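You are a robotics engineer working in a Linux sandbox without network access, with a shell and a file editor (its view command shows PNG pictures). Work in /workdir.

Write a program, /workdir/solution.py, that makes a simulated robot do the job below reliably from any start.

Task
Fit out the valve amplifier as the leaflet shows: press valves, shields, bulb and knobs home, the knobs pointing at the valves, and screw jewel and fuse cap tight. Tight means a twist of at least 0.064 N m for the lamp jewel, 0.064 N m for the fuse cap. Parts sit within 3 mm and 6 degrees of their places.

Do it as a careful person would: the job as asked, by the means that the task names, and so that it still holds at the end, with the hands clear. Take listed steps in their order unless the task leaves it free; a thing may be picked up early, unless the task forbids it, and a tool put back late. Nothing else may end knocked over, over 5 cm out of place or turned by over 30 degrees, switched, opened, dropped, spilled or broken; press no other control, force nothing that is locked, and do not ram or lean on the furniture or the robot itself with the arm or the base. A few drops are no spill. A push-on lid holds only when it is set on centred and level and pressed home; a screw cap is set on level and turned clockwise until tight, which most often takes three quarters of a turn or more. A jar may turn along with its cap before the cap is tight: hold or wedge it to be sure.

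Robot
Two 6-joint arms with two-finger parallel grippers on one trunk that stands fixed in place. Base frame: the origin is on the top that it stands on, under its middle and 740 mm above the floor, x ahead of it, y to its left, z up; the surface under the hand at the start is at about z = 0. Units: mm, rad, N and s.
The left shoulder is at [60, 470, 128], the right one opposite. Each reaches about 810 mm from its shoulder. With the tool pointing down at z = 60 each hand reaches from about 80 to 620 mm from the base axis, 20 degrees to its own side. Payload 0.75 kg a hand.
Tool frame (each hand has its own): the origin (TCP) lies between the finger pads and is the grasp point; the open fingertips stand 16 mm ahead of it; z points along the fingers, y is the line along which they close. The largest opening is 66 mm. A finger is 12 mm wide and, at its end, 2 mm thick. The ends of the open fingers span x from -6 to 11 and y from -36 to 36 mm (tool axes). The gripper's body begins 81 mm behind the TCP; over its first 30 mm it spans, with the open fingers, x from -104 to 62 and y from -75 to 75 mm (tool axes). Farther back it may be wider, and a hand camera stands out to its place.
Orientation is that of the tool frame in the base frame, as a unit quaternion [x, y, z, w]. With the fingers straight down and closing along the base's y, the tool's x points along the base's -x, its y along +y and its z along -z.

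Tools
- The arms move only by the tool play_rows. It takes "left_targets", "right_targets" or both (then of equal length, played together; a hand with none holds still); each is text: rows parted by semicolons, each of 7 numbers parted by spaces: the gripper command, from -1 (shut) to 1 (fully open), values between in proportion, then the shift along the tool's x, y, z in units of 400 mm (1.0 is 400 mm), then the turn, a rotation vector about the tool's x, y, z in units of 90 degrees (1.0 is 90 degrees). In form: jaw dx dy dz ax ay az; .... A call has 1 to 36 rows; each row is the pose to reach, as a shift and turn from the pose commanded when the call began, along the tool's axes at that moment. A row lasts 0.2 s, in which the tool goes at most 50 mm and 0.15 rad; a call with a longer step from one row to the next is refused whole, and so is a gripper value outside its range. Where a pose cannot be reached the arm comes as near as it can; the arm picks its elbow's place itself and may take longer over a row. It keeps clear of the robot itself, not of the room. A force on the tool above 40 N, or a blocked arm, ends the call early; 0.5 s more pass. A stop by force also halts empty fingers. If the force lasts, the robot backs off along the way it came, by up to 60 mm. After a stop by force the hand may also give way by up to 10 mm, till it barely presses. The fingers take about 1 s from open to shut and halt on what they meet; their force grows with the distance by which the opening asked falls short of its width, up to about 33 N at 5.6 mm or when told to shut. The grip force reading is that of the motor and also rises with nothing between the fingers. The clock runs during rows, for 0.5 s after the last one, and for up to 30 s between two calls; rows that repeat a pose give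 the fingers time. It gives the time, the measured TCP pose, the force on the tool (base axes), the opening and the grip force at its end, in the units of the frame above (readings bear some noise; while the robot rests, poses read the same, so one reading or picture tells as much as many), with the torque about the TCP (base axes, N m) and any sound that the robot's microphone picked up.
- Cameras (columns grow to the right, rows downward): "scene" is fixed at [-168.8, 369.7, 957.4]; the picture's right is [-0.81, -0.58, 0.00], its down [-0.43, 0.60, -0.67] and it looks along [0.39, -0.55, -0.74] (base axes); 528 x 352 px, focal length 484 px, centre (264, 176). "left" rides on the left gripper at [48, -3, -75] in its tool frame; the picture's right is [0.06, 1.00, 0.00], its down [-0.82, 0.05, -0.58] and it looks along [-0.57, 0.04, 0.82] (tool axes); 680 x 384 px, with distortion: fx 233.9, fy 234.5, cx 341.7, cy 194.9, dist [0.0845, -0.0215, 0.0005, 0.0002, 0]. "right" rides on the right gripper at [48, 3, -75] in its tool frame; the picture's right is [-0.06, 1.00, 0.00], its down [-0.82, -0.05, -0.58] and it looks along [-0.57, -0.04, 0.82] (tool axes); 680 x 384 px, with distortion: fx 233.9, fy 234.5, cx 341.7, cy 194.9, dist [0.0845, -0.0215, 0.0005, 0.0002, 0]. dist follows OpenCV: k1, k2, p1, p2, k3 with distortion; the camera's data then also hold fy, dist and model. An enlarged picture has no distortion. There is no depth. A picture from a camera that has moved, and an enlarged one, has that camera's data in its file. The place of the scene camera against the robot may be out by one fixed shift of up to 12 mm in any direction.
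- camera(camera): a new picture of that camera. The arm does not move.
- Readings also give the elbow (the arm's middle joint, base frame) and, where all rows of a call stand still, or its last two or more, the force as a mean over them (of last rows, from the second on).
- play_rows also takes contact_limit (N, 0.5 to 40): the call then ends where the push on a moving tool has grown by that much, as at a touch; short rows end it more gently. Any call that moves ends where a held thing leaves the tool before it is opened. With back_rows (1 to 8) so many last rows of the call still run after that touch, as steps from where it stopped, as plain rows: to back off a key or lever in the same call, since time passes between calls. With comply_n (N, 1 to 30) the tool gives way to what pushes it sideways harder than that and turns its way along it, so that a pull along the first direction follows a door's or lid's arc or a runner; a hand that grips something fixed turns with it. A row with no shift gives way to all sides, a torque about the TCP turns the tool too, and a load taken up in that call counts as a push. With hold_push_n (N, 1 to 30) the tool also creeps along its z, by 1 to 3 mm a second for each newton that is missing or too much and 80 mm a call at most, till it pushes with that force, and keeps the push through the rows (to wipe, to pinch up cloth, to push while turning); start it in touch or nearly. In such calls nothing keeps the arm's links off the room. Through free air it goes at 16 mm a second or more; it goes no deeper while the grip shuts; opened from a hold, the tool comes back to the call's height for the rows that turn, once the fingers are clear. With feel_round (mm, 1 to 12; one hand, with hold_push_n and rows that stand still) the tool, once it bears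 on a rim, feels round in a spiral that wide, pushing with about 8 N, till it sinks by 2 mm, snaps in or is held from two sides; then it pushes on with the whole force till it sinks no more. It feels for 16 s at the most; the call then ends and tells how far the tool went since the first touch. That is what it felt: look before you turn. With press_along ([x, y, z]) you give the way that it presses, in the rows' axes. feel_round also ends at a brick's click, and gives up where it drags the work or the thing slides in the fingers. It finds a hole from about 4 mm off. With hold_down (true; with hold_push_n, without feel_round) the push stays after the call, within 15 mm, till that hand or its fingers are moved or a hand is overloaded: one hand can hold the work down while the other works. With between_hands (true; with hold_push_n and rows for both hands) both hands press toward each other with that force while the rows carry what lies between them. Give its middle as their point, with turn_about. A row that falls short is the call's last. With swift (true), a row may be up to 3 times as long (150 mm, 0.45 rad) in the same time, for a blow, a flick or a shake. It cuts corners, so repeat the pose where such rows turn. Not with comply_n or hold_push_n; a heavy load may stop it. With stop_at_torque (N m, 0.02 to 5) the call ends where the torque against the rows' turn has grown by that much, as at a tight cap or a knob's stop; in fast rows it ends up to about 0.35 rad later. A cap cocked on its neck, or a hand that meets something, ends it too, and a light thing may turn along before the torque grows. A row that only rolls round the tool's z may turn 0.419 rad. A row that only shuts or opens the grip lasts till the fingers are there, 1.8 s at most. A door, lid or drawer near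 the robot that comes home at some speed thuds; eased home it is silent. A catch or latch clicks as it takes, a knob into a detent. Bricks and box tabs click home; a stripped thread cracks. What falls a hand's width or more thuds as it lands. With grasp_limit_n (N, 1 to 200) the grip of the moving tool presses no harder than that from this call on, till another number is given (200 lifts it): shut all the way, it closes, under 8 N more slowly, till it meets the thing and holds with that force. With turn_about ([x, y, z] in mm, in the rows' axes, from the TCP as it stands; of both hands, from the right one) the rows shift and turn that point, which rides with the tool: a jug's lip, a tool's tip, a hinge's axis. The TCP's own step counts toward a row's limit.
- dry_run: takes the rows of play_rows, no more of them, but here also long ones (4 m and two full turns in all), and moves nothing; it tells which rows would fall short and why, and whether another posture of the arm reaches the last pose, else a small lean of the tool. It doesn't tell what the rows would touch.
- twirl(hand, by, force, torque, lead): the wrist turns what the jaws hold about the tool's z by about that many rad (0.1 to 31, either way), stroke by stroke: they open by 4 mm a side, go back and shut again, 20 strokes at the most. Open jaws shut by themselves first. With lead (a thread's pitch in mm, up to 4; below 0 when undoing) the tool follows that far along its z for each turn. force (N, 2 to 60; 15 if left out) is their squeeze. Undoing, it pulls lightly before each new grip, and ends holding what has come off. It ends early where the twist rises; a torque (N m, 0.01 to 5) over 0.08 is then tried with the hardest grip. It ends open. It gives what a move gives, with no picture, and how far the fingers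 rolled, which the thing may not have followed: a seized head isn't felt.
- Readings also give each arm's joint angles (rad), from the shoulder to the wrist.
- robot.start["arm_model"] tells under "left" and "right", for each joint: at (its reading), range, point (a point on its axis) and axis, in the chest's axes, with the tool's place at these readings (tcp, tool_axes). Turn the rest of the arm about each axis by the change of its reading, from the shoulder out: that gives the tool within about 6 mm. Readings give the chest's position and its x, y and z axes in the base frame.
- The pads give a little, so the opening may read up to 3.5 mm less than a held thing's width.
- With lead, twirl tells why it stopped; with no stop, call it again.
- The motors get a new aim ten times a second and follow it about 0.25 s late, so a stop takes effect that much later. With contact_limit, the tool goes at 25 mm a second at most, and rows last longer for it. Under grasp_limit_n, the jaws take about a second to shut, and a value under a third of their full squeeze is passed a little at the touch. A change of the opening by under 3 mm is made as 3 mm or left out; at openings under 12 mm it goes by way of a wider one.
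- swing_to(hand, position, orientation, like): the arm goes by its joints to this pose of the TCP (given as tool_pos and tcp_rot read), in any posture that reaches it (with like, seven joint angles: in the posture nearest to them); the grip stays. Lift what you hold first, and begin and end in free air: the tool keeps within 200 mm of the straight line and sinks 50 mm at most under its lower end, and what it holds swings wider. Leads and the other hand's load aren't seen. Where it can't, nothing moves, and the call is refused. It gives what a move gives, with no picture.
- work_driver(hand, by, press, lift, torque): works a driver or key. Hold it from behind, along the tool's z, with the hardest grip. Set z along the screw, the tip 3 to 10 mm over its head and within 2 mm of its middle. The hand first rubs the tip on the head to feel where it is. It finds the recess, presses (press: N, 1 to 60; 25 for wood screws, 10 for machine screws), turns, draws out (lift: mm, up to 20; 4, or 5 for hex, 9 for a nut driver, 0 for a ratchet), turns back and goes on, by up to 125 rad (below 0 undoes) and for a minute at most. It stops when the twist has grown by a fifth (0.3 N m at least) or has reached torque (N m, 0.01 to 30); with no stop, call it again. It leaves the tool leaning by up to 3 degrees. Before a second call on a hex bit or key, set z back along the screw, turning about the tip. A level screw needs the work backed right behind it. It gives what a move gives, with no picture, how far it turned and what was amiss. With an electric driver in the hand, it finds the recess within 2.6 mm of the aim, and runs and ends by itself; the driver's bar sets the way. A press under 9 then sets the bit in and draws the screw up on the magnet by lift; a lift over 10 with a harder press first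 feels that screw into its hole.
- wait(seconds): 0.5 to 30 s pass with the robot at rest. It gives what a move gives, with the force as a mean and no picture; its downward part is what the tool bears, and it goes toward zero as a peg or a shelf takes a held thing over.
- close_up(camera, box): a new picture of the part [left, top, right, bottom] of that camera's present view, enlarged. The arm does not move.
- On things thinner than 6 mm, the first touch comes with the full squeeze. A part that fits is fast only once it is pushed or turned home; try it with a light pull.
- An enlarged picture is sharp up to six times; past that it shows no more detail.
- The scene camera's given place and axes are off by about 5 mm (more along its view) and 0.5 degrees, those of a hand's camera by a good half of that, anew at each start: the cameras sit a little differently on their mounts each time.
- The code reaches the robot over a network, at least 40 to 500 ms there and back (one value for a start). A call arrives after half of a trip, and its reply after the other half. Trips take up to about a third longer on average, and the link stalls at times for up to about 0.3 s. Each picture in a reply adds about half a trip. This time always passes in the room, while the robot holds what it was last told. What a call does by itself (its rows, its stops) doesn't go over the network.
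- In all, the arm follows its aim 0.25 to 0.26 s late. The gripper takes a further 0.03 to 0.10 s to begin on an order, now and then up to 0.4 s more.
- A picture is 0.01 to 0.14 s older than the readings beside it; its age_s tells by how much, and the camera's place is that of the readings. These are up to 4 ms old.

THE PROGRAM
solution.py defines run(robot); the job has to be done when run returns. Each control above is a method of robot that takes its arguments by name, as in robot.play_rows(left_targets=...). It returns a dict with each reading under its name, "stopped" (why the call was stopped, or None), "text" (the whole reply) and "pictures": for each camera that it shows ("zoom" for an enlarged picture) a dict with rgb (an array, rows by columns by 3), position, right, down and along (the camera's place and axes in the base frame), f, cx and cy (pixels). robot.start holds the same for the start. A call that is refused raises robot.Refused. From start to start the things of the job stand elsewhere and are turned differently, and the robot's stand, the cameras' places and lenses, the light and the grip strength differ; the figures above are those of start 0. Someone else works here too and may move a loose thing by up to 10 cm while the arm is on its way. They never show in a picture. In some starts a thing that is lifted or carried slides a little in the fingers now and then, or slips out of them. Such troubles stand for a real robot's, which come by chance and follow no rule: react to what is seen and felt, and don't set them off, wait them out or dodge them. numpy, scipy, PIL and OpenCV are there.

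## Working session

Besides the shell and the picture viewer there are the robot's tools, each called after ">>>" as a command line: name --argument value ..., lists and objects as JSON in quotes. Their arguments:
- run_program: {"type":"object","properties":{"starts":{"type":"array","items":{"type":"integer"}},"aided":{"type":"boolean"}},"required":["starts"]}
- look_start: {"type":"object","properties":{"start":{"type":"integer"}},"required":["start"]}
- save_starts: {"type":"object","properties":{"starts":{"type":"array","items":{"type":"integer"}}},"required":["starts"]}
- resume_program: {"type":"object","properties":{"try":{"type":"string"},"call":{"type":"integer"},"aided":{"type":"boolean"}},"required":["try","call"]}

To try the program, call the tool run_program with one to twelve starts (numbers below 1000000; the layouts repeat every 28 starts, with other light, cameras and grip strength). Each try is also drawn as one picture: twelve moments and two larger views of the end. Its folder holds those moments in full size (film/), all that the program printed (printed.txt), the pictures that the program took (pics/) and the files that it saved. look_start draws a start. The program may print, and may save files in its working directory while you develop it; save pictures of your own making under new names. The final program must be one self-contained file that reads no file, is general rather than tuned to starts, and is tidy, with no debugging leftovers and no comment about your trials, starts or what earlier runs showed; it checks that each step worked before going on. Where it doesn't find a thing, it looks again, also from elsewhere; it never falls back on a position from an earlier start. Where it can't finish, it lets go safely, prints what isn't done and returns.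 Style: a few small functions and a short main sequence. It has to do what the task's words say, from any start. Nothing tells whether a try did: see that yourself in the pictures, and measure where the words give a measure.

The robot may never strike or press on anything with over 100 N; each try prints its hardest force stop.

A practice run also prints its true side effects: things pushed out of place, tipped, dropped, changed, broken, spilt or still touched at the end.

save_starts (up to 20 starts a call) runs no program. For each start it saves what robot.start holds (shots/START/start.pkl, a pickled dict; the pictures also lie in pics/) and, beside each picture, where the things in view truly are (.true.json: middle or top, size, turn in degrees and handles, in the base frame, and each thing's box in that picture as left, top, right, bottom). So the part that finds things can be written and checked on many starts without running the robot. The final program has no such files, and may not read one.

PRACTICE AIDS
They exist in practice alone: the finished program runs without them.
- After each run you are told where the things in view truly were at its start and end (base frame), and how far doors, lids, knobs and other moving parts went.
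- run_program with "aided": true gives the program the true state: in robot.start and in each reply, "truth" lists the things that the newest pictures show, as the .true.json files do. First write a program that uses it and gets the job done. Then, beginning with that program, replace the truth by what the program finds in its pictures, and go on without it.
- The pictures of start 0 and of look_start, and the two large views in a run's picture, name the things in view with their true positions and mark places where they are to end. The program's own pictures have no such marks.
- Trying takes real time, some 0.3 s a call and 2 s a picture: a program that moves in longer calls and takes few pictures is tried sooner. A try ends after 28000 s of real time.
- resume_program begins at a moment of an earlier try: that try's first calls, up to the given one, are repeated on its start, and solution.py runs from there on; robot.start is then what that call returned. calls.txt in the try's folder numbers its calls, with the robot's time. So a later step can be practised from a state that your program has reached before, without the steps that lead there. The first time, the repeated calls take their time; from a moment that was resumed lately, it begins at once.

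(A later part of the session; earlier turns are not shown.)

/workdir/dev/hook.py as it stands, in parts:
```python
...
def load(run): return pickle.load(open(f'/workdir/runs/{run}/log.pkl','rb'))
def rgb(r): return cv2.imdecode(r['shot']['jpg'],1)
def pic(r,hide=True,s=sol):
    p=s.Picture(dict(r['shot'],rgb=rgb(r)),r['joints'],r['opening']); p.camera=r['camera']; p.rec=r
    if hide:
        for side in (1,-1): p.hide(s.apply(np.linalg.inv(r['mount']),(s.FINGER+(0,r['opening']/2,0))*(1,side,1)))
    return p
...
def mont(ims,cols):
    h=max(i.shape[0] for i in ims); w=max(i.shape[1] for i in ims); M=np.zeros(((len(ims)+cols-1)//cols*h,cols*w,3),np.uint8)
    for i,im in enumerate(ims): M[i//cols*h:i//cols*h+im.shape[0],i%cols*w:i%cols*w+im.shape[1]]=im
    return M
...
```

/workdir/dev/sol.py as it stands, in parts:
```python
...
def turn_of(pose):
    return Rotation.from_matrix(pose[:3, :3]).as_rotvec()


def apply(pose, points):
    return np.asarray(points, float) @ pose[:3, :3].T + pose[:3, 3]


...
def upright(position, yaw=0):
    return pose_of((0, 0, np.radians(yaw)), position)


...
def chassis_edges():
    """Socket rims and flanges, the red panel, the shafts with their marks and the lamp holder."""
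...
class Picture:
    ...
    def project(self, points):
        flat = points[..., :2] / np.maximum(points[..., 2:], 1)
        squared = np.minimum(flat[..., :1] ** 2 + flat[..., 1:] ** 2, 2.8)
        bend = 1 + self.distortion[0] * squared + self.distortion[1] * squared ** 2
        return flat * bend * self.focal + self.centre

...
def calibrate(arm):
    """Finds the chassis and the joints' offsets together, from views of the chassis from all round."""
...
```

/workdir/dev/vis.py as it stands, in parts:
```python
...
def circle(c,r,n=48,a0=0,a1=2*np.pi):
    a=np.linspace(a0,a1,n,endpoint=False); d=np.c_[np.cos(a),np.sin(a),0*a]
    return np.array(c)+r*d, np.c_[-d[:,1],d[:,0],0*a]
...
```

```bash
cd /workdir && cat src/e_cal.py src/f_plan.py
```

```text
# ---------------------------------------------------------------- calibration

def find_mount(arm):
    """Finds where the camera sits on the hand, from the dark fingers against the wall."""
    arm.move((266, -527, 287, -50, 35), rest=1)
    views = []
    for opening in (66, 22, 44):
        arm.grip(opening)
        views.append((arm.look(), lambda _, edges=finger_edges(arm.opening): edges))
    arm.grip(66)

    def mount(values):
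        return pose_of(values[:3], arm.read_mount[:3, 3] + values[3:]) @ pose_of(turn_of(arm.read_mount))

    values, _, agree = fit(views, lambda values: inv(mount(values)), [0.006] * 3 + [5] * 3, (30, 25, 20, 12, 6, 3, 2, 1.2), 15)
    if agree < 120:
        raise Trouble("the fingers were not found in the hand camera")
    arm.mount = mount(values)


def find_chassis(arm):
    """Finds the chassis roughly and returns the picture that showed it."""
    for x, y in ((330, -240), (260, -200), (380, -300)):
        arm.move((x, y, 314, 0, 0), rest=1)
        picture = arm.look()
        score, chassis = red_panel(picture)
        if score > 0.3:
            arm.chassis = chassis
            arm.forget_goal()
            return picture
    raise Trouble("the chassis was not found")


def calibrate(arm):
    """Finds the chassis and the joints' offsets together, from views of the chassis from all round."""
    find_mount(arm)
    picture = find_chassis(arm)
    chassis, hand, edges, sights = arm.chassis, arm.hand, chassis_edges(), []
    spread = np.array([0.1, 20, 20, 10, 0.002, 0.01, 0.01, 0.05, 0.03, 0.05] + [0.003] * 3 + [0.3] * 3)
    pivot = pose_of(shift=(0, 0, 100))

    def misfit(scaled):
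        values = scaled * spread
        arm.chassis = chassis @ pose_of((0, 0, values[0]), values[1:4])
        arm.offsets, arm.hand = values[4:10], hand @ arm.mount @ pose_of(values[10:13], values[13:]) @ inv(arm.mount)
        errors = [(weight, inv(arm.tool(joints) @ arm.mount @ pivot) @ seen) for joints, seen, weight in sights]
        return np.concatenate([scaled] + [weight @ np.r_[turn_of(error), error[:3, 3]] for weight, error in errors])

    scaled = np.zeros(len(spread))
    for stance in (None, (-25, -70, 134, -45, 0), (-142, -60, 116, 0, 30), (-77, -34, 115, 60, 25),
                   (-20, 30, 134, 80, 0), (-30, 70, 94, 10, 0), (-30, -60, 94, 0, 0)):
        if stance:
            arm.move(stance, rest=1)
            picture = arm.look()
        expected = inv(arm.tool(picture.joints) @ arm.mount @ pivot)

        def place(values):
            return pivot @ pose_of(values[:3], values[3:]) @ expected

        doubt = [0.06] * 3 + [9] * 3 if len(sights) < 4 else [0.02] * 3 + [3] * 3
        reaches = (14, 10, 7, 5, 3, 2, 1.5, 1.2)[bool(sights):]
        values, covariance, agree = fit([(picture, lambda _: edges)], place, doubt, reaches)
        if agree >= 60:
            weight = np.linalg.cholesky(inv(2 * covariance + np.diag([0.0008] * 3 + [0.15] * 3) ** 2)).T
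            sights.append((picture.joints, inv(place(values)) @ pivot, weight))
            scaled = least_squares(misfit, scaled, loss="soft_l1", f_scale=2, max_nfev=8).x
            misfit(scaled)
            arm.goal = arm.stance()
    if len(sights) < 5:
        raise Trouble("the chassis was not seen well enough to work on it")


# ---------------------------------------------------------------- room for the hand

class Bench:
    """Where the parts are: (kind, pose) for the loose ones and for those that are fitted."""

    def __init__(self):
        self.loose, self.fitted = [], []

    def wanted(self, kind):
        return len(kind.places) - sum(other is kind for other, _ in self.fitted)

    def missing(self, kind):
        return self.wanted(kind) - sum(other is kind for other, _ in self.loose)

    def free_spot(self):
        """The place on the table before the chassis that lies farthest from the loose parts."""
        spots = grid((30, 30), (60, 30), (0, 1)) + (-170, 0, TABLE)
        return max(spots, key=lambda spot: min([norm(spot - pose[:3, 3]) for _, pose in self.loose] + [60]))

    def obstacles(self, but):
        """Rounded boxes (x, y, half length, half width, rounding, top) for all that is not at but."""
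        boxes = [(0, 0, 78, 151, 2, 0), (58, -75, 16, 39, 2, 48), (58, 71, 14, 29, 2, 38), (58, 131, 0, 0, 13, 48),
                 (-86, 117, 9, 16, 2, TABLE + 4), (-86, -117, 9, 16, 2, TABLE + 4)]
        for kind, pose in self.loose + self.fitted:
            if norm(pose[:2, 3] - but[:2]) > 8:
                discs = ((-7, 6.5), (0, 7), (8, 5), (15, 4)) if kind.pointed else ((0, kind.radius),)
                boxes += [(*apply(pose, (x, 0, 0))[:2], 0, 0, radius, pose[2, 3] + kind.height) for x, radius in discs]
        # The leaflet leans back behind the chassis, but not where a part stands.
        right = max([-330] + [pose[1, 3] + 50 for _, pose in self.loose if pose[0, 3] > 110 and pose[1, 3] < 0])
        for x in range(115, 260, 15):
            boxes.append((x + 100, (330 + right) / 2, 98, (330 - right) / 2, 2, TABLE + 1.8 * (x - 100)))
        return np.array(boxes)


def hand_points(opening):
    """Points on the fingers, their rail, the camera and the motor block, in the tool frame."""
    points = [grid((22, 22), (79, 8), (0, 1)) + (0, 0, -73), grid((11, 11), (18, 9), (0, 1)) + (53, 0, -73),
              grid((27, 9), (32, 8), (0, 1)) + (-88, 0, -97)]
    for back in range(0, 90, 8):
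        outside, half = min(2 + 0.42 * back, 26), min(4.5 + 0.38 * back, 29)
        section = grid((half, half / 2), (outside / 2, outside / 2), (0, 1)) + (3 - 0.05 * back, (opening + outside) / 2, 16 - back)
        points += [section, section * (1, -1, 1)]
    return np.concatenate(points)


def clearance(arm, stance, hand, obstacles):
    """The hand's gap to the obstacles at a stance, or less where the arm is near its limits."""
    tool = tool_pose(stance, PADS)
    points = apply(tool, hand)[:, None]
    beside = norm(np.maximum(np.abs(points[..., :2] - obstacles[:, :2]) - obstacles[:, 2:4], 0), axis=2) - obstacles[:, 4]
    over = points[..., 2] - obstacles[:, 5]
    gap = np.where(over > 0, np.hypot(np.maximum(beside, 0), over), beside).min()
    wrist = apply(tool, WRIST) - arm.shoulder()
    return min(gap, REACH + 5 - norm(wrist + (0, 0, 55)), norm(wrist[:2]) - 120, 165 - abs(wrap(stance[3] - heading(wrist))))


def stances(arm, bench, kind, foot, yaws, pitch, opening):
    """(clearance, stance) for gripping a part that has its foot here, for each yaw."""
    hand, obstacles = hand_points(opening), bench.obstacles(foot)
    options = [arm.unwound(np.r_[foot + (0, 0, kind.grasp), yaw, pitch]) for yaw in yaws]
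    return [(clearance(arm, stance, hand, obstacles), stance) for stance in options]


def plan(arm, bench, kind, pose, place):
    """The roomiest and plainest way to take a part and to fit it: (merit, clearance, stance) for each."""
    def best(foot, yaws, pitch, opening, pointer):
        merits = []
        for gap, stance in stances(arm, bench, kind, foot, yaws, pitch, opening):
            awkward = abs(stance[3] - heading(foot - arm.shoulder())) / 50 + abs(pitch - kind.pitch) / 15
            askew = kind.pointed * abs(wrap(2 * (stance[3] - pointer))) / 20
            merits.append((min(gap, 7) + 3 * min(gap - 3, 0) - awkward - askew, gap, stance))
        return max(merits, key=lambda merit: merit[0])

    all_round, pointer = np.arange(0, 360, 10), heading(pose[:3, 0])
    ways = [(pointer + flip + np.arange(-40, 41, 10), [flip]) for flip in (0, 180)]
    pairs = [(best(pose[:3, 3], taking, pitch, kind.gape, pointer),
              best(np.r_[place, kind.home], fitting, pitch, kind.width + 9, 0))
             for pitch in (0, 10, 20, 30, 40) for taking, fitting in (ways if kind.pointed else [(all_round,) * 2])]
    return max(pairs, key=lambda pair: pair[0][0] + pair[1][0])


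def sweep(arm, bench, kind, place, pitch):
    """The widest free stroke for screwing at a place: its first and last yaw."""
    yaws = heading(np.r_[place, 0] - arm.shoulder()) + np.arange(-100, 101, 5)
    free = [gap > 3 for gap, _ in stances(arm, bench, kind, np.r_[place, kind.home - 3], yaws, pitch, kind.width + 7)]
    spans = [(last - first, yaws[last], yaws[first]) for last in range(len(yaws)) for first in range(last)
             if all(free[first:last + 1])]
    if not spans:
        raise Trouble("there is no room to turn it")
    return max(spans)[1:]
```

```bash
cd /workdir && cat src/g_take.py src/h_fit.py; cat solution.py; cat dev/tracing.py dev/hook.py
```

```text
# ---------------------------------------------------------------- finding and taking a part

def body(kind, pose):
    return apply(pose, np.r_[lathe((0, kind.radius / 2)), np.concatenate([points for points, _ in kind.solids])])


def look_for(arm, bench, lookout, kinds):
    """Adds the missing parts of these kinds that show from a lookout to the bench."""
    kinds = sorted(filter(bench.missing, kinds), key=lambda kind: -kind.radius)
    if not kinds:
        return
    arm.travel(lookout)
    picture = arm.look_past_fingers((170, 0, 510, 192))
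    for kind in kinds:
        for part in bench.loose + bench.fitted:
            picture.hide(apply(inv(picture.camera), body(*part)))
        found = sightings(picture, kind, kind.foot)[:bench.missing(kind)]
        bench.loose += [(kind, pose) for likeness, pose in found if likeness > 0.36]


def survey(arm, bench, first=0):
    """Finds the loose parts from their lookouts, and from beside these where some do not show."""
    bench.loose = []
    asides = [(0, 0, 0, 0, 0), (-50, 0, 0, 20, 0), (40, 0, 0, -20, 0), (0, 60, 0, 0, 0), (0, -60, 0, 0, 0)]
    for aside in asides[first:] + asides[:first]:
        for lookout in (OVER_BOARD, OVER_KNOBS, OVER_TRAY):
            look_for(arm, bench, np.add(lookout, aside), [kind for kind in KINDS if kind.lookout == lookout])


def overlook(arm, position):
    """A stance from which the camera has a good view of a place on the table."""
    way = position - arm.shoulder()
    pitch = np.clip((norm(way[:2]) - 400) / 7, 0, 30)
    return np.r_[position[:2] - 2.5 * pitch * way[:2] / norm(way[:2]), CLEAR, heading(way), pitch]


def locate(arm, kind, pose, within):
    """Looks closely at a loose part and returns its pose."""
    picture = arm.look_at(kind, pose, within + 7)
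    rough = search(picture, kind, pose, grid((within, 1), (within, 1), (0, 1)), range(-20, 21, 10), 0.7)[1]
    matches = [refine(picture, kind, guess, (2, 2, 0.1)) for guess in (pose, rough)]
    scores = [likeness + picture.crispness(kind, pose) for likeness, pose in matches]
    if max(scores) < 0.65:
        raise Trouble("it is not where it was seen")
    return matches[np.argmax(scores)][1]


def holds(arm, kind):
    return arm.jaw == -1 and arm.opening > kind.width - 3


def check_grip(arm, kind):
    if not holds(arm, kind) or arm.opening > kind.width + (14 if kind.pointed else 3):
        raise Trouble("it is not rightly between the fingers")


@dataclass
class Held:
    """A part in the hand."""
    kind: Kind
    pose: np.ndarray    # in the tool frame
    yaw: float          # of the hand when it fits the part
    source: np.ndarray  # the part's pose before it was taken
    grasp: np.ndarray   # the stance that took it


def take(arm, bench, kind, place):
    """Picks up the part of this kind that is easiest to get at."""
    stock = [part for part in bench.loose if part[0] is kind]
    if not stock:
        raise Trouble("it was not found")
    part = max(stock, key=lambda part: sum(way[0] for way in plan(arm, bench, *part, place)))
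    arm.travel(overlook(arm, part[1][:3, 3]))
    pose = locate(arm, kind, part[1], 10)
    (_, room, grasp), (_, room_there, put) = plan(arm, bench, kind, pose, place)
    if min(room, room_there) < -1:
        raise Trouble("there is no room for the hand")
    arm.grip(kind.gape)
    arm.travel(grasp)
    over = kind.height - kind.grasp + 10
    arm.lower(grasp, over + 12, over)
    pose = locate(arm, kind, pose, 3)
    grasp = np.r_[pose[:3, 3] + (0, 0, kind.grasp), grasp[3:]]
    arm.lower(grasp, over - 5, over / 3, 0)
    foot = apply(inv(arm.tool(arm.joints)), pose[:3, 3]) * (1, 0, 1)
    flipped = kind.pointed and abs(wrap(heading(pose[:3, 0]) - grasp[3])) > 90
    in_hand = pose_of((0, np.radians(arm.stance()[4] - 180), 0), foot) @ upright((0, 0, 0), 180 * flipped)
    arm.grip(0)
    check_grip(arm, kind)
    bench.loose = [other for other in bench.loose if other is not part]
    arm.move(raised(grasp, 10), step=4)
    arm.move(raised(grasp, 35), step=10)
    return Held(kind, in_hand, put[3], pose, grasp)


# ---------------------------------------------------------------- fitting a part

def seat_at(arm, held, position, yaw):
    """Works at the held part's foot, and returns the stance that has it upright at a position."""
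    arm.work_at(held.pose[:3, 3])
    turn = 0 if held.kind.pointed else yaw
    return arm.unwound(stance_of(upright(position, turn) @ inv(held.pose), arm.tip))


def line_up(arm, held, place):
    """Brings the held part over its place and looks at it. Returns the stance that has it home."""
    kind = held.kind
    check_grip(arm, kind)
    seat = seat_at(arm, held, (*place, kind.home), held.yaw)
    arm.travel(seat)
    check_grip(arm, kind)
    arm.lower(seat, kind.depth + 35, kind.depth + 20)
    check_grip(arm, kind)
    picture = arm.look_at(kind, arm.tool(arm.joints) @ held.pose, 25)
    if kind.pointed:
        tool = picture.camera @ inv(arm.mount)
        pose = search(picture, kind, tool @ held.pose, grid((8, 1), (2, 1), (1, 1)), range(-40, 41, 5), 0.7)[1]
        held.pose = inv(tool) @ refine(picture, kind, pose, (2, 1, 0.5))[1]
    return seat_at(arm, held, (*place, kind.home), held.yaw)


def lead_in(arm, kind, seat):
    """Lowers the part gently. Returns the force that the arm reads in free air, or None if the part meets a rim."""
    arm.lower(seat, kind.depth + 13, kind.depth + 8, kind.depth + 3)
    free = arm.force
    while arm.stance()[2] - seat[2] > max(0.6 * kind.depth, kind.depth - 8) and not arm.snapped():
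        if arm.force - free > kind.drag + 5 or arm.stopped or arm.goal[2] < seat[2] - 10:
            return None
        arm.move(raised(arm.goal, -1.5))
    return free


def set_in(arm, kind, seat):
    """Leads the part into its place, trying round about if it meets a rim: (stance, force in free air)."""
    for forward, left in ((0, 0), (2, 0), (-2, 0), (0, 1.5), (0, -1.5), (4, 0), (-4, 0), (2, 2), (-2, -2), (2, -2), (-2, 2)):
        aside = seat + np.r_[apply(upright((0, 0, 0), seat[3]), (forward, left, 0)), 0, 0]
        free = lead_in(arm, kind, aside)
        check_grip(arm, kind)
        if free is not None:
            return aside, free
        arm.move(raised(arm.goal, seat[2] + kind.depth + 20 - arm.goal[2]), step=5)
    raise Trouble("it does not go into its place")


def press(arm, seat, free, most):
    """Goes on down to the seat, pushing harder as it resists, until there is a snap or most newtons."""
    for _ in range(30):
        load, aimed, height = arm.force - free, arm.goal[2] - seat[2], arm.stance()[2] - seat[2]
        if arm.snapped() or arm.stopped or load > most - 2 or height < -7:
            return
        if load > 3 and most > 10:
            arm.move(raised(seat, min(aimed, height - 1)), step=2, push=min(load + 4, most))
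        else:
            arm.move(raised(seat, aimed - (10 if aimed > 22 else 3 if most > 10 else 1.5)), step=3)


def let_go(arm, kind):
    """Eases off, opens the fingers and lifts them clear of the part."""
    if arm.push:
        arm.move(arm.goal)
    if arm.jaw == -1:
        arm.grip(max(kind.width, arm.opening) + 9)
    arm.work_at(PADS)
    arm.move(raised(arm.goal, kind.height - kind.grasp + 20), step=8)


def press_top(arm, kind, seat):
    """Presses the part that stands in its place home with the fingertips."""
    top = np.r_[seat[:2], kind.home + kind.height, seat[3], min(seat[4], 10)]
    arm.travel(top)
    arm.grip(kind.hole)
    arm.work_at(FINGERTIPS)
    arm.lower(top, 30, 20, 14, 9)
    press(arm, top, arm.force, 32)
    arm.move(raised(top, 20), step=5)
    arm.work_at(PADS)


def screw(arm, bench, kind, seat):
    """Turns the part clockwise, stroke by stroke, until two strokes running are stopped by its twist."""
    first, last = sweep(arm, bench, kind, seat[:2], seat[4])
    tip, top, stops = arm.tip, arm.stance()[2], 0
    for stroke in range(22):
        start = np.r_[seat[:2], top - min(0.3 * stroke, 2.5), first, seat[4]]
        arm.move(np.r_[start[:3], last, start[4]], push=2, stop_at_torque=0.13)
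        stops = stops + 1 if arm.stopped else 0
        if stops == 2:
            return
        if stops:
            let_go(arm, kind)
            arm.work_at(tip)
            arm.travel(start)
            arm.lower(start, 35, 20, 10, 0)
        else:
            arm.grip(kind.width + 7)
            arm.move(start)
        arm.grip(0)
        check_grip(arm, kind)
    raise Trouble("it does not come tight")


def put_down(arm, held, position):
    """Stands the held part at a position."""
    seat = seat_at(arm, held, position, held.grasp[3])
    seat[3] = held.grasp[3]
    arm.travel(seat)
    arm.lower(seat, 40, 28, 20)
    press(arm, seat, arm.force, 7)
    let_go(arm, held.kind)


def install(arm, bench, held, place):
    """Puts the held part in its place and makes it fast."""
    kind, arm.sounds = held.kind, []
    if kind.pointed and arm.opening > kind.width + 2.5:
        raise Trouble("it is askew in the fingers")
    seat, free = set_in(arm, kind, line_up(arm, held, place))
    press(arm, seat, free, 30 if kind.fixing == "snap" else 7)
    if kind.fixing != "snap" and arm.stance()[2] > kind.home + 4:
        raise Trouble("it does not go right in")
    if kind.fixing == "screw":
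        screw(arm, bench, kind, seat)
    let_go(arm, kind)
    for _ in range(2):
        if kind.fixing == "snap" and not arm.snapped():
            press_top(arm, kind, seat)
    if kind.fixing == "snap" and not arm.snapped():
        raise Trouble("it does not snap home")


def free_hand(arm, bench, kind, held):
    """Leaves the hand empty and high, whatever it was doing."""
    if held and holds(arm, kind):
        put_down(arm, held, bench.free_spot() if kind.pointed else held.source[:3, 3])
    else:
        let_go(arm, kind)
    arm.travel(arm.goal)


def fit_part(arm, bench, kind, place):
    """Fits one part. After a mishap it looks over the bench again and starts anew."""
    for attempt in range(5):
        held = None
        try:
            held = take(arm, bench, kind, place)
            install(arm, bench, held, place)
            bench.fitted.append((kind, upright((*place, kind.home))))
            return
        except Trouble as trouble:
            print(f"{kind.name}: {trouble}")
            free_hand(arm, bench, kind, held)
            if attempt == 4:
                raise
            survey(arm, bench, attempt)


def run(robot):
    arm, bench = Arm(robot), Bench()
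    try:
        calibrate(arm)
        survey(arm, bench)
        for kind in KINDS:
            for place in kind.places:
                fit_part(arm, bench, kind, place)
        arm.travel((-120, 0, 170, 0, 20))
    except (Trouble, robot.Refused) as trouble:
        left = ", ".join(f"{bench.wanted(kind)} x {kind.name}" for kind in KINDS if bench.wanted(kind))
        print(f"Stopped because {trouble}. Not fitted: {left}.")
import sys; sys.path.insert(0,'/workdir/dev')

import tracing as tr
from hook import Proxy,S,save,sol
RESUME=None
def run(robot):
    robot=Proxy(robot); first=0; fails=0
    try:
        if RESUME: arm,bench=tr.restore(robot,'/workdir/runs/%s/ck%d.pkl'%RESUME); first=RESUME[1]
        else:
            arm,bench=sol.Arm(robot),sol.Bench(); sol.calibrate(arm); sol.survey(arm,bench)
        for i,(kind,place) in list(enumerate([(k,p) for k in sol.KINDS for p in k.places]))[first:]:
            tr.checkpoint(arm,bench,i); tr.say(kind.name,place)
            try: sol.fit_part(arm,bench,kind,place)
            except sol.Trouble as e:
                print(i,'FAILED'); tr.say('FAILED',e); bench.fitted.append((kind,sol.upright((*place,kind.home)))); fails+=1
                if fails>1: break
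        arm.travel((-120,0,170,0,20)); S['tag']='end'; arm.look()
    finally: save()
"""dev only: traces the steps into trace.txt"""
from hook import *
import hook
from numpy.linalg import inv,norm
OUT=open('trace.txt','w',buffering=1); W=sol.upright((378,-210,51.5))
def say(*a): print(*a,file=OUT)
hook.print=say; print=__builtins__["print"]
sol.print=lambda *a:(say('TROUBLE',*a),print(S.get('i'),*a,end='; '))
def wrapf(owner,name,after=None,before=None):
    f=getattr(owner,name)
    def g(*a,**k):
        if before: before(*a,**k)
        r=f(*a,**k)
        if after: after(r,*a,**k)
        return r
    setattr(owner,name,g)
def tag(t):
    def f(*a,**k): S['tag']=t
    return f
def refined(r,picture,kind,pose,*a,**k):
    if S['tag']=='lookout': return
    picture.rec['marks'].append((kind.name,r[1],'%.2f'%r[0]))
    say(f"  pic{len(LOG)-1} {S['tag']} like {r[0]:.2f} crisp {picture.crispness(kind,r[1]):.2f} at",r[1][:3,3].round(1),'head %.0f tilt %.1f'%(sol.heading(r[1][:3,0]),np.degrees(np.arccos(min(1,r[1][2,2])))))
wrapf(sol,'refine',refined)
for n,t in (('survey','lookout'),('take','take'),('line_up','hover'),('lead_in','lead'),('press','press'),('screw','screw'),('let_go','letgo'),('press_top','top'),('put_down','down'),('inspect','inspect')):
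    if hasattr(sol,n): wrapf(sol,n,before=tag(t))
wrapf(sol,'survey',lambda r,arm,bench,*a:say('  survey',[(k.name[:2],*p[:2,3].round().astype(int).tolist()) for k,p in bench.loose]))
wrapf(sol,'lead_in',lambda r,*a:say('  led in' if r is not None else '  MISS'))
wrapf(sol,'press_top',before=lambda *a:say('  TOP'))
wrapf(sol,'sweep',lambda r,*a:say('  sweep',np.round(r)))
wrapf(sol,'take',lambda r,arm,*a:say('  took, opening',arm.opening,'held',r.pose[:3,3].round(1),'grasp',r.grasp.round(),'yaw',round(r.yaw),'head %.0f'%sol.heading(r.source[:3,0])))
def lined(r,arm,held,place):
    rec=LOG[-1]; k=held.kind; tool=rec['camera']@inv(rec['mount']); P=tool@held.pose; c=sol.apply(P,(3.5*k.pointed,0,k.height/2)); txt=''
    t=min([t for t in rec['truth'] or [] if TRUE.get(t['name'])==k.name],key=lambda t:norm(sol.apply(inv(W),t['centre'])-c),default=None)
    if t: txt='TRUE %.1f,%.1f,%.1f/%d'%(*(sol.upright((0,0,0),r[3])[:3,:3].T@(sol.apply(inv(W),t['centre'])-c)),t['tilt'])
    say('  seat',(r-np.r_[place,k.home,0,0]).round(1),'tip',arm.tip.round(1),'opening',arm.opening,txt)
wrapf(sol,'line_up',lined)
def moved(r,arm,goal,*a,**k):
    if S['tag']:
        e=arm.stance()-goal
        say(f"    {S['n']} {S['tag']} z {arm.stance()[2]:.1f} yaw {arm.stance()[3]:.0f} err {e[0]:.1f} {e[1]:.1f} {e[2]:.1f} {e[3]:.1f} {e[4]:.1f} push {k.get('push',0):.0f} F",np.round(arm.robot.last['right_contact_force']).astype(int),f"T {arm.twist:.2f} o {arm.opening}")
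wrapf(sol.Arm,'move',moved)
def checkpoint(arm,bench,i):
    d={k:v for k,v in arm.__dict__.items() if k!='robot'}; S['i']=i
    b={k:[(x.name,p) for x,p in v] for k,v in bench.__dict__.items()}
    pickle.dump((d,b,S['n']),open(f'ck{i}.pkl','wb')); say(f"== {i} call {S['n']} t {S['time']:.0f}")
def restore(robot,path):
    d,b,n=pickle.load(open(path,'rb')); arm=sol.Arm.__new__(sol.Arm); arm.__dict__.update(d); arm.robot=robot; S['n']=n
    bench=sol.Bench(); bench.__dict__.update({k:[(KIND[x],p) for x,p in v] for k,v in b.items()})
    if 'right_tool_pos' in robot.start: arm.read(robot.start)
    return arm,bench

_la=sol.Arm.look_at
def look_at(arm,kind,pose,margin):
    p=_la(arm,kind,pose,margin); p.rec['expected']=(kind.name,pose); return p
sol.Arm.look_at=look_at
"""dev only: logs pictures and state"""
import sys,pickle,time,os,numpy as np,cv2
sys.path.insert(0,'/workdir/dev')
import sol
np.set_printoptions(precision=2,suppress=True,linewidth=170)
LOG=[]; S=dict(n=0,tag='',truth={},time=0)
class Proxy:
    def __init__(s,r): s.r=r; s.start=r.start; s.Refused=r.Refused; s.last=r.start
    def __getattr__(s,name):
        def f(**k):
            r=getattr(s.r,name)(**k); S['n']+=1
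            if name in('camera','close_up'): S['shot']=list(r['pictures'].values())[0]; S['truthnow']=r.get('truth')
            else:
                s.last=r; S['time']=r['time_s']
                for l in r['text'].split('\n'):
                    if l.startswith('heard') or 'heard:' in l: print('   ',S['n'],l[:150])
                if r.get('stopped'): print('    STOP',S['n'],r['stopped'][:170])
            return r
        return f
_look=sol.Arm.look
def look(a,box=None):
    p=_look(a,box); sh=dict(S['shot']); sh['jpg']=cv2.imencode('.png',sh.pop('rgb'))[1]
    p.rec=dict(shot=sh,joints=p.joints,opening=p.opening,camera=p.camera,mount=a.mount,chassis=a.chassis,tag=S['tag'],truth=S['truthnow'],n=S['n'],box=box,marks=[],goal=a.goal.copy())
    LOG.append(p.rec); return p
sol.Arm.look=look
def save(): pickle.dump(LOG,open('log.pkl','wb'))
def load(run): return pickle.load(open(f'/workdir/runs/{run}/log.pkl','rb'))
def rgb(r): return cv2.imdecode(r['shot']['jpg'],1)
def pic(r,hide=True,s=sol):
    p=s.Picture(dict(r['shot'],rgb=rgb(r)),r['joints'],r['opening']); p.camera=r['camera']; p.rec=r
    if hide:
        for side in (1,-1): p.hide(s.apply(np.linalg.inv(r['mount']),(s.FINGER+(0,r['opening']/2,0))*(1,side,1)))
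    return p
def draw(p,items,k=1,gain=1.3,mask=True):
    im=np.clip(rgb(p.rec)[...,::-1]*gain,0,255).astype(np.uint8)
    if mask: im[np.isnan(p.colours[...,0])]+=np.array([40,0,40],np.uint8)
    im=cv2.resize(im,None,fx=k,fy=k,interpolation=cv2.INTER_CUBIC)
    for kind,pose,txt in items:
        P=np.linalg.inv(p.camera)@pose; uv=(p.trace(p.outline(kind,P,40),P)[0]+.5)*k-.5
        for u,v in uv:
            if abs(u)<1e4 and abs(v)<1e4: cv2.circle(im,(int(u*8+.5),int(v*8+.5)),6,(0,255,0),-1,cv2.LINE_AA,3)
        if txt: cv2.putText(im,txt,(int(np.clip(uv[:,0].max(),0,im.shape[1]-110)),int(np.clip(uv[:,1].mean(),12,im.shape[0]-3))),0,.45,(0,255,255),1)
    return im
def mont(ims,cols):
    h=max(i.shape[0] for i in ims); w=max(i.shape[1] for i in ims); M=np.zeros(((len(ims)+cols-1)//cols*h,cols*w,3),np.uint8)
    for i,im in enumerate(ims): M[i//cols*h:i//cols*h+im.shape[0],i%cols*w:i%cols*w+im.shape[1]]=im
    return M
KIND={k.name:k for k in sol.KINDS}
TRUE={'small valve':'small valve','valve shield':'shield','power valve':'power valve','rectifier valve':'rectifier','pilot bulb':'bulb','lamp jewel':'jewel','glass fuse':'fuse','fuse cap':'fuse cap','pointer knob':'knob'}
```

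```bash
cd /workdir && ls runs | tail -30; ls runs/028s32 | head -30; cat dev/show2.py; cat dev/summ.py; ls dev
```

```text
024_start1
024_start12
024_start13
024_start14
024_start17
024_start2
024_start3
024_start5
024_start7
024_start9
025_start0
026_start0
027_start1
027_start12
027_start14
027_start17
027_start3
027_start7
028_start28
028_start30
028_start31
028_start32
028_start33
028_start34
028_start36
028_start37
028_start38
028_start39
028_start40
028_start41
"""show2.py k run:idx,idx ... : fit in green, expected in cyan"""
from hook import *
k=float(sys.argv[1]); ims=[]
for a in sys.argv[2:]:
    run,sel=a.split(':'); L=load(run.replace('s','_start'))
    idx=[i for i,r in enumerate(L) if r['tag']==sel] if not sel[0].isdigit() else [int(x) for x in sel.split(',')]
    for i in idx:
        r=L[i]; p=pic(r); im=draw(p,[(KIND[n],P,t) for n,P,t in r['marks']],mask=False)
        if 'expected' in r and not r['marks']:
            P=np.linalg.inv(p.camera)@r['expected'][1]
            for u,v in p.trace(p.outline(KIND[r['expected'][0]],P,30),P)[0]: cv2.circle(im,(int(u),int(v)),1,(255,255,0),-1)
        cv2.putText(im,f'{run}:{i}',(5,25),0,.9,(255,255,0),2); ims.append(cv2.resize(im,None,fx=k,fy=k,interpolation=cv2.INTER_AREA))
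cv2.imwrite('/workdir/view/a.png',mont(ims,min(len(ims),int(1700/(680*k)))))
import sys,re,glob
for d in sorted(sum([glob.glob('/workdir/runs/'+a+'*') for a in sys.argv[1:]],[])):
    T=open(d+'/trace.txt').read(); out=[]
    for blk in re.split(r'^== ',T,flags=re.M)[1:]:
        i=blk.split()[0]; o=''
        for m in re.findall(r'TRUE (\S+),(\S+),(\S+)/(\d+)',blk):
            x,y,z,t=map(float,m)
            if abs(x)>1.7 or abs(y)>1.5 or abs(z)>2.2 or t>2: o+=' e%s,%s,%s/%s'%m
        P=re.findall(r'press z (\S+).*push (\d+) F \[\s*\S+\s+\S+\s+(\S+)\]',blk); sc=re.findall(r'screw z.*push 2.*T (\S+)',blk)
        if 'MISS' in blk: o+=' miss%d'%blk.count('MISS')
        if '  TOP' in blk: o+=' top%d'%blk.count('  TOP')
        if P and max(int(p[2]) for p in P)>29: o+=f" F{max(int(p[2]) for p in P)}"
        if sc: o+=f" s{len(sc)} T{sc[-1]}"
        st=[s for s in re.findall(r'STOP \d+ (.*)',blk)]
        if st: o+=' STOP%d'%len(st)
        o+=''.join(' ['+h[:32]+']' for h in re.findall(r'TROUBLE [^:]*: it (.*)',blk))
        if 'FAILED' in blk: o+=' FAILED'
        o+=''.join(' '+h for h in re.findall(r'heard: (.*)',blk) if h!='snap')
        if o: out.append(i+':'+o)
    print(d.split('/')[-1],'t',re.findall(r'^== \d+ call \d+ t (\d+)',T,flags=re.M)[-1:],' | '.join(out))
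__pycache__
ba0.pkl
ba0.py
ba1.py
ba2.pkl
ba2.py
ba3.py
bench.pkl
build.py
cal.py
err0.pkl
err0.py
err1.py
err2.py
err3.py
exp.py
fing.pkl
fing.py
fing2.py
fr.py
geo.py
geo2.py
gt.pkl
hook.py
lib.py
man.py
mk_bench.py
montage.py
per.py
plot.py
sh.py
show.py
show2.py
showlog.py
sol.py
stiff.py
summ.py
t_box.py
t_col.py
t_find.py
t_fp.py
t_h.py
t_h2.py
t_h3.py
t_i.py
t_j.py
t_k.py
t_l.py
t_load.py
t_m.py
t_marg.py
t_plan.py
t_plan2.py
t_reach.py
t_survey.py
t_v.py
tracing.py
vis.pyls: cannot access 'runs/028s32': No such file or directory
```

```bash
cd /workdir && cat > dev/t_cal.py <<'EOF'
"""replays calibrate() on logged pictures"""
from hook import *
from numpy.linalg import inv,norm
import json,glob
W=sol.upright((378,-210,51.5))
def info(run):
    L=load(run)
    print(run,len(L),[ (i,r['tag']) for i,r in enumerate(L[:12])])
    for r in L[3:11]: print(sol.turn_of(r['chassis'])[2].round(4),r['chassis'][:3,3], r['goal'])
    print('mount',L[4]['mount'][:3,3])
for a in sys.argv[1:]: info(a)
EOF
python dev/t_cal.py 028_start32 028_start33; ls runs/028_start32; head -30 runs/028_start32/trace.txt
```

```text
028_start32 58 [(0, ''), (1, ''), (2, ''), (3, ''), (4, ''), (5, ''), (6, ''), (7, ''), (8, ''), (9, ''), (10, 'lookout'), (11, 'lookout')]
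0.0 [0. 0. 0.] [ 330. -240.  314.    0.    0.]
-0.0019 [ 397.67 -224.72   52.33] [-25. -70. 134. -45.   0.]
-0.0019 [ 397.67 -224.72   52.33] [-142.  -60.  116.    0.   30.]
-0.0489 [ 393.89 -214.55   55.92] [-77. -34. 115.  60.  25.]
-0.0612 [ 395.19 -211.57   60.47] [-20.  30. 134.  80.   0.]
-0.0603 [ 390.   -218.88   66.57] [-30.  70.  94.  10.   0.]
-0.0603 [ 390.   -218.88   66.57] [-30. -60.  94.   0.   0.]
-0.09 [ 388.51 -209.64   45.29] [   5. -135.  250.  -90.   18.]
mount [ 44.86   4.04 -75.78]
028_start33 77 [(0, ''), (1, ''), (2, ''), (3, ''), (4, ''), (5, ''), (6, ''), (7, ''), (8, ''), (9, ''), (10, 'lookout'), (11, 'lookout')]
0.0 [0. 0. 0.] [ 330. -240.  314.    0.    0.]
-0.0142 [ 382.81 -208.98   51.85] [-25. -70. 134. -45.   0.]
-0.0238 [ 377.07 -210.13   52.14] [-142.  -60.  116.    0.   30.]
-0.0056 [ 374.37 -209.58   50.73] [-77. -34. 115.  60.  25.]
-0.0003 [ 374.29 -208.91   51.06] [-20.  30. 134.  80.   0.]
0.0012 [ 374.31 -208.44   50.85] [-30.  70.  94.  10.   0.]
0.0054 [ 374.03 -208.27   51.51] [-30. -60.  94.   0.   0.]
0.0057 [ 373.93 -208.25   51.7 ] [   5. -135.  250.  -90.   18.]
mount [ 44.42   4.69 -74.74]
calls.txt
ck0.pkl
ck1.pkl
film
film.png
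log.pkl
pics
printed.txt
solution.py
trace.txt
    23 lookout z 128.9 yaw -0 err 2.4 2.5 4.9 0.2 0.5 push 0 F [ 1  0 -2] T 0.00 o 65.9
    24 lookout z 255.2 yaw -89 err 1.4 2.8 5.2 0.8 -0.6 push 0 F [-5 -2 -4] T 0.05 o 65.9
    26 lookout z 246.4 yaw 0 err 0.9 1.3 6.4 0.2 0.5 push 0 F [-1 -3 -3] T -0.05 o 65.9
    28 lookout z 216.9 yaw 91 err -0.7 1.7 6.9 0.5 0.3 push 0 F [-3 -4 -3] T -0.04 o 65.9
  survey [('sh', 50, -285), ('sh', -30, -276), ('sh', -105, -266), ('je', -52, -220), ('fu', 68, -232), ('bu', -109, -215), ('fu', 6, -226), ('kn', -221, 109), ('kn', -177, -52), ('kn', -214, -119), ('kn', -211, 33), ('kn', -155, 5), ('re', -53, 249), ('po', -137, 255), ('po', -221, 261), ('sm', -225, 207), ('sm', -142, 202), ('sm', -57, 196)]
== 0 call 29 t 74
small valve (0, 126)
    30 take z 130.8 yaw 82 err -1.0 1.7 6.8 0.5 0.6 push 0 F [-1 -5 -1] T 0.00 o 65.9
  pic13 take like 0.00 crisp 0.06 at [-225.   207.2  -38.5] head 0 tilt 0.0
  pic13 take like 0.06 crisp 0.10 at [-231.9  204.3  -38.5] head 0 tilt 0.0
TROUBLE small valve: it is not where it was seen
    32 letgo z 186.8 yaw 82 err -0.9 1.0 6.8 0.5 1.0 push 0 F [-1 -4 -2] T 0.02 o 65.9
    33 letgo z 188.2 yaw 82 err -0.7 0.6 8.2 0.5 0.8 push 0 F [-2 -5 -2] T 0.03 o 65.9
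    34 lookout z 255.7 yaw -89 err 1.6 2.6 5.7 0.6 -0.6 push 0 F [-5 -3 -4] T 0.03 o 65.9
    36 lookout z 246.6 yaw 0 err 0.4 0.3 6.6 0.2 0.3 push 0 F [-1 -4 -3] T -0.03 o 65.9
    38 lookout z 217.6 yaw 90 err -0.4 1.3 7.6 0.4 0.7 push 0 F [-3 -2 -2] T -0.02 o 65.9
  survey [('sh', 50, -285), ('sh', -30, -276), ('sh', -104, -266), ('je', -52, -221), ('fu', 68, -232), ('bu', -109, -215), ('fu', 6, -227), ('kn', -221, 109), ('kn', -177, -52), ('kn', -213, -119), ('kn', -210, 33), ('kn', -154, 6), ('re', -53, 249), ('po', -137, 255), ('po', -221, 261), ('sm', -141, 201), ('sm', -225, 207), ('sm', -57, 196)]
    40 take z 130.6 yaw 82 err -1.3 0.8 6.6 0.7 0.7 push 0 F [-2 -5 -1] T 0.02 o 65.9
  pic17 take like 0.01 crisp 0.07 at [-224.3  208.3  -38.5] head 0 tilt 0.0
  pic17 take like 0.02 crisp 0.12 at [-234.2  197.7  -38.5] head 0 tilt 0.0
TROUBLE small valve: it is not where it was seen
    42 letgo z 188.7 yaw 82 err -0.9 0.6 8.7 0.5 0.9 push 0 F [-1 -5 -3] T 0.02 o 65.9
    43 letgo z 189.0 yaw 82 err -0.8 0.8 9.0 0.5 0.9 push 0 F [ 0 -5 -4] T -0.04 o 65.9
    44 lookout z 254.9 yaw -69 err 0.9 2.6 4.9 0.6 -0.5 push 0 F [-2 -2 -4] T 0.07 o 65.9
    46 lookout z 245.5 yaw 20 err 0.7 -0.1 5.5 0.4 0.6 push 0 F [ 0 -4 -2] T -0.01 o 65.9
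    48 lookout z 216.5 yaw 110 err -1.7 1.1 6.5 0.4 0.1 push 0 F [-3 -3 -3] T -0.06 o 65.9
  survey [('sh', 48, -287), ('sh', -33, -279), ('sh', -112, -271), ('je', -56, -221), ('fu', 65, -233), ('bu', -115, -217), ('fu', 4, -228), ('kn', -216, -125), ('kn', -179, -57), ('kn', -223, 104), ('kn', -156, 0), ('kn', -213, 28), ('re', -51, 240), ('po', -135, 246), ('po', -217, 252), ('sm', -222, 199), ('sm', -55, 187), ('sm', -139, 194)]
    50 take z 129.8 yaw 81 err 0.4 1.5 5.8 0.7 0.6 push 0 F [-2 -6 -4] T 0.03 o 65.9
  pic21 take like -0.02 crisp 0.10 at [-222.1  198.8  -38.5] head 0 tilt 0.0
  pic21 take like 0.08 crisp 0.16 at [-231.1  205.7  -38.5] head 0 tilt 0.0
```

```bash
cd /workdir && cat > dev/t_cal.py <<'EOF'
"""replays calibrate() on logged pictures"""
from hook import *
from numpy.linalg import inv,norm
import json,glob,os
W=sol.upright((378,-210,51.5))
def overlay(p,pose,edges,col=(0,255,0),im=None):
    if im is None: im=np.clip(rgb(p.rec)[...,::-1]*1.3,0,255).astype(np.uint8)
    for u,v in p.project(sol.apply(pose,edges[:,:3])):
        if abs(u)<1e4 and abs(v)<1e4: cv2.circle(im,(int(u*8+.5),int(v*8+.5)),5,col,-1,cv2.LINE_AA,3)
    return im
if __name__=='__main__':
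    run=sys.argv[1]; L=load(run); E=sol.chassis_edges(); ims=[]
    for r in L[3:10]:
        p=pic(r,False); cam=r['camera']
        if r is L[3]: cam=inv(L[4]['chassis'])@cam
        ims.append(overlay(p,inv(cam),E))
    cv2.imwrite('/workdir/view/a.png',mont(ims,2))
EOF
python dev/t_cal.py 028_start32
```

```text
(no output)
```

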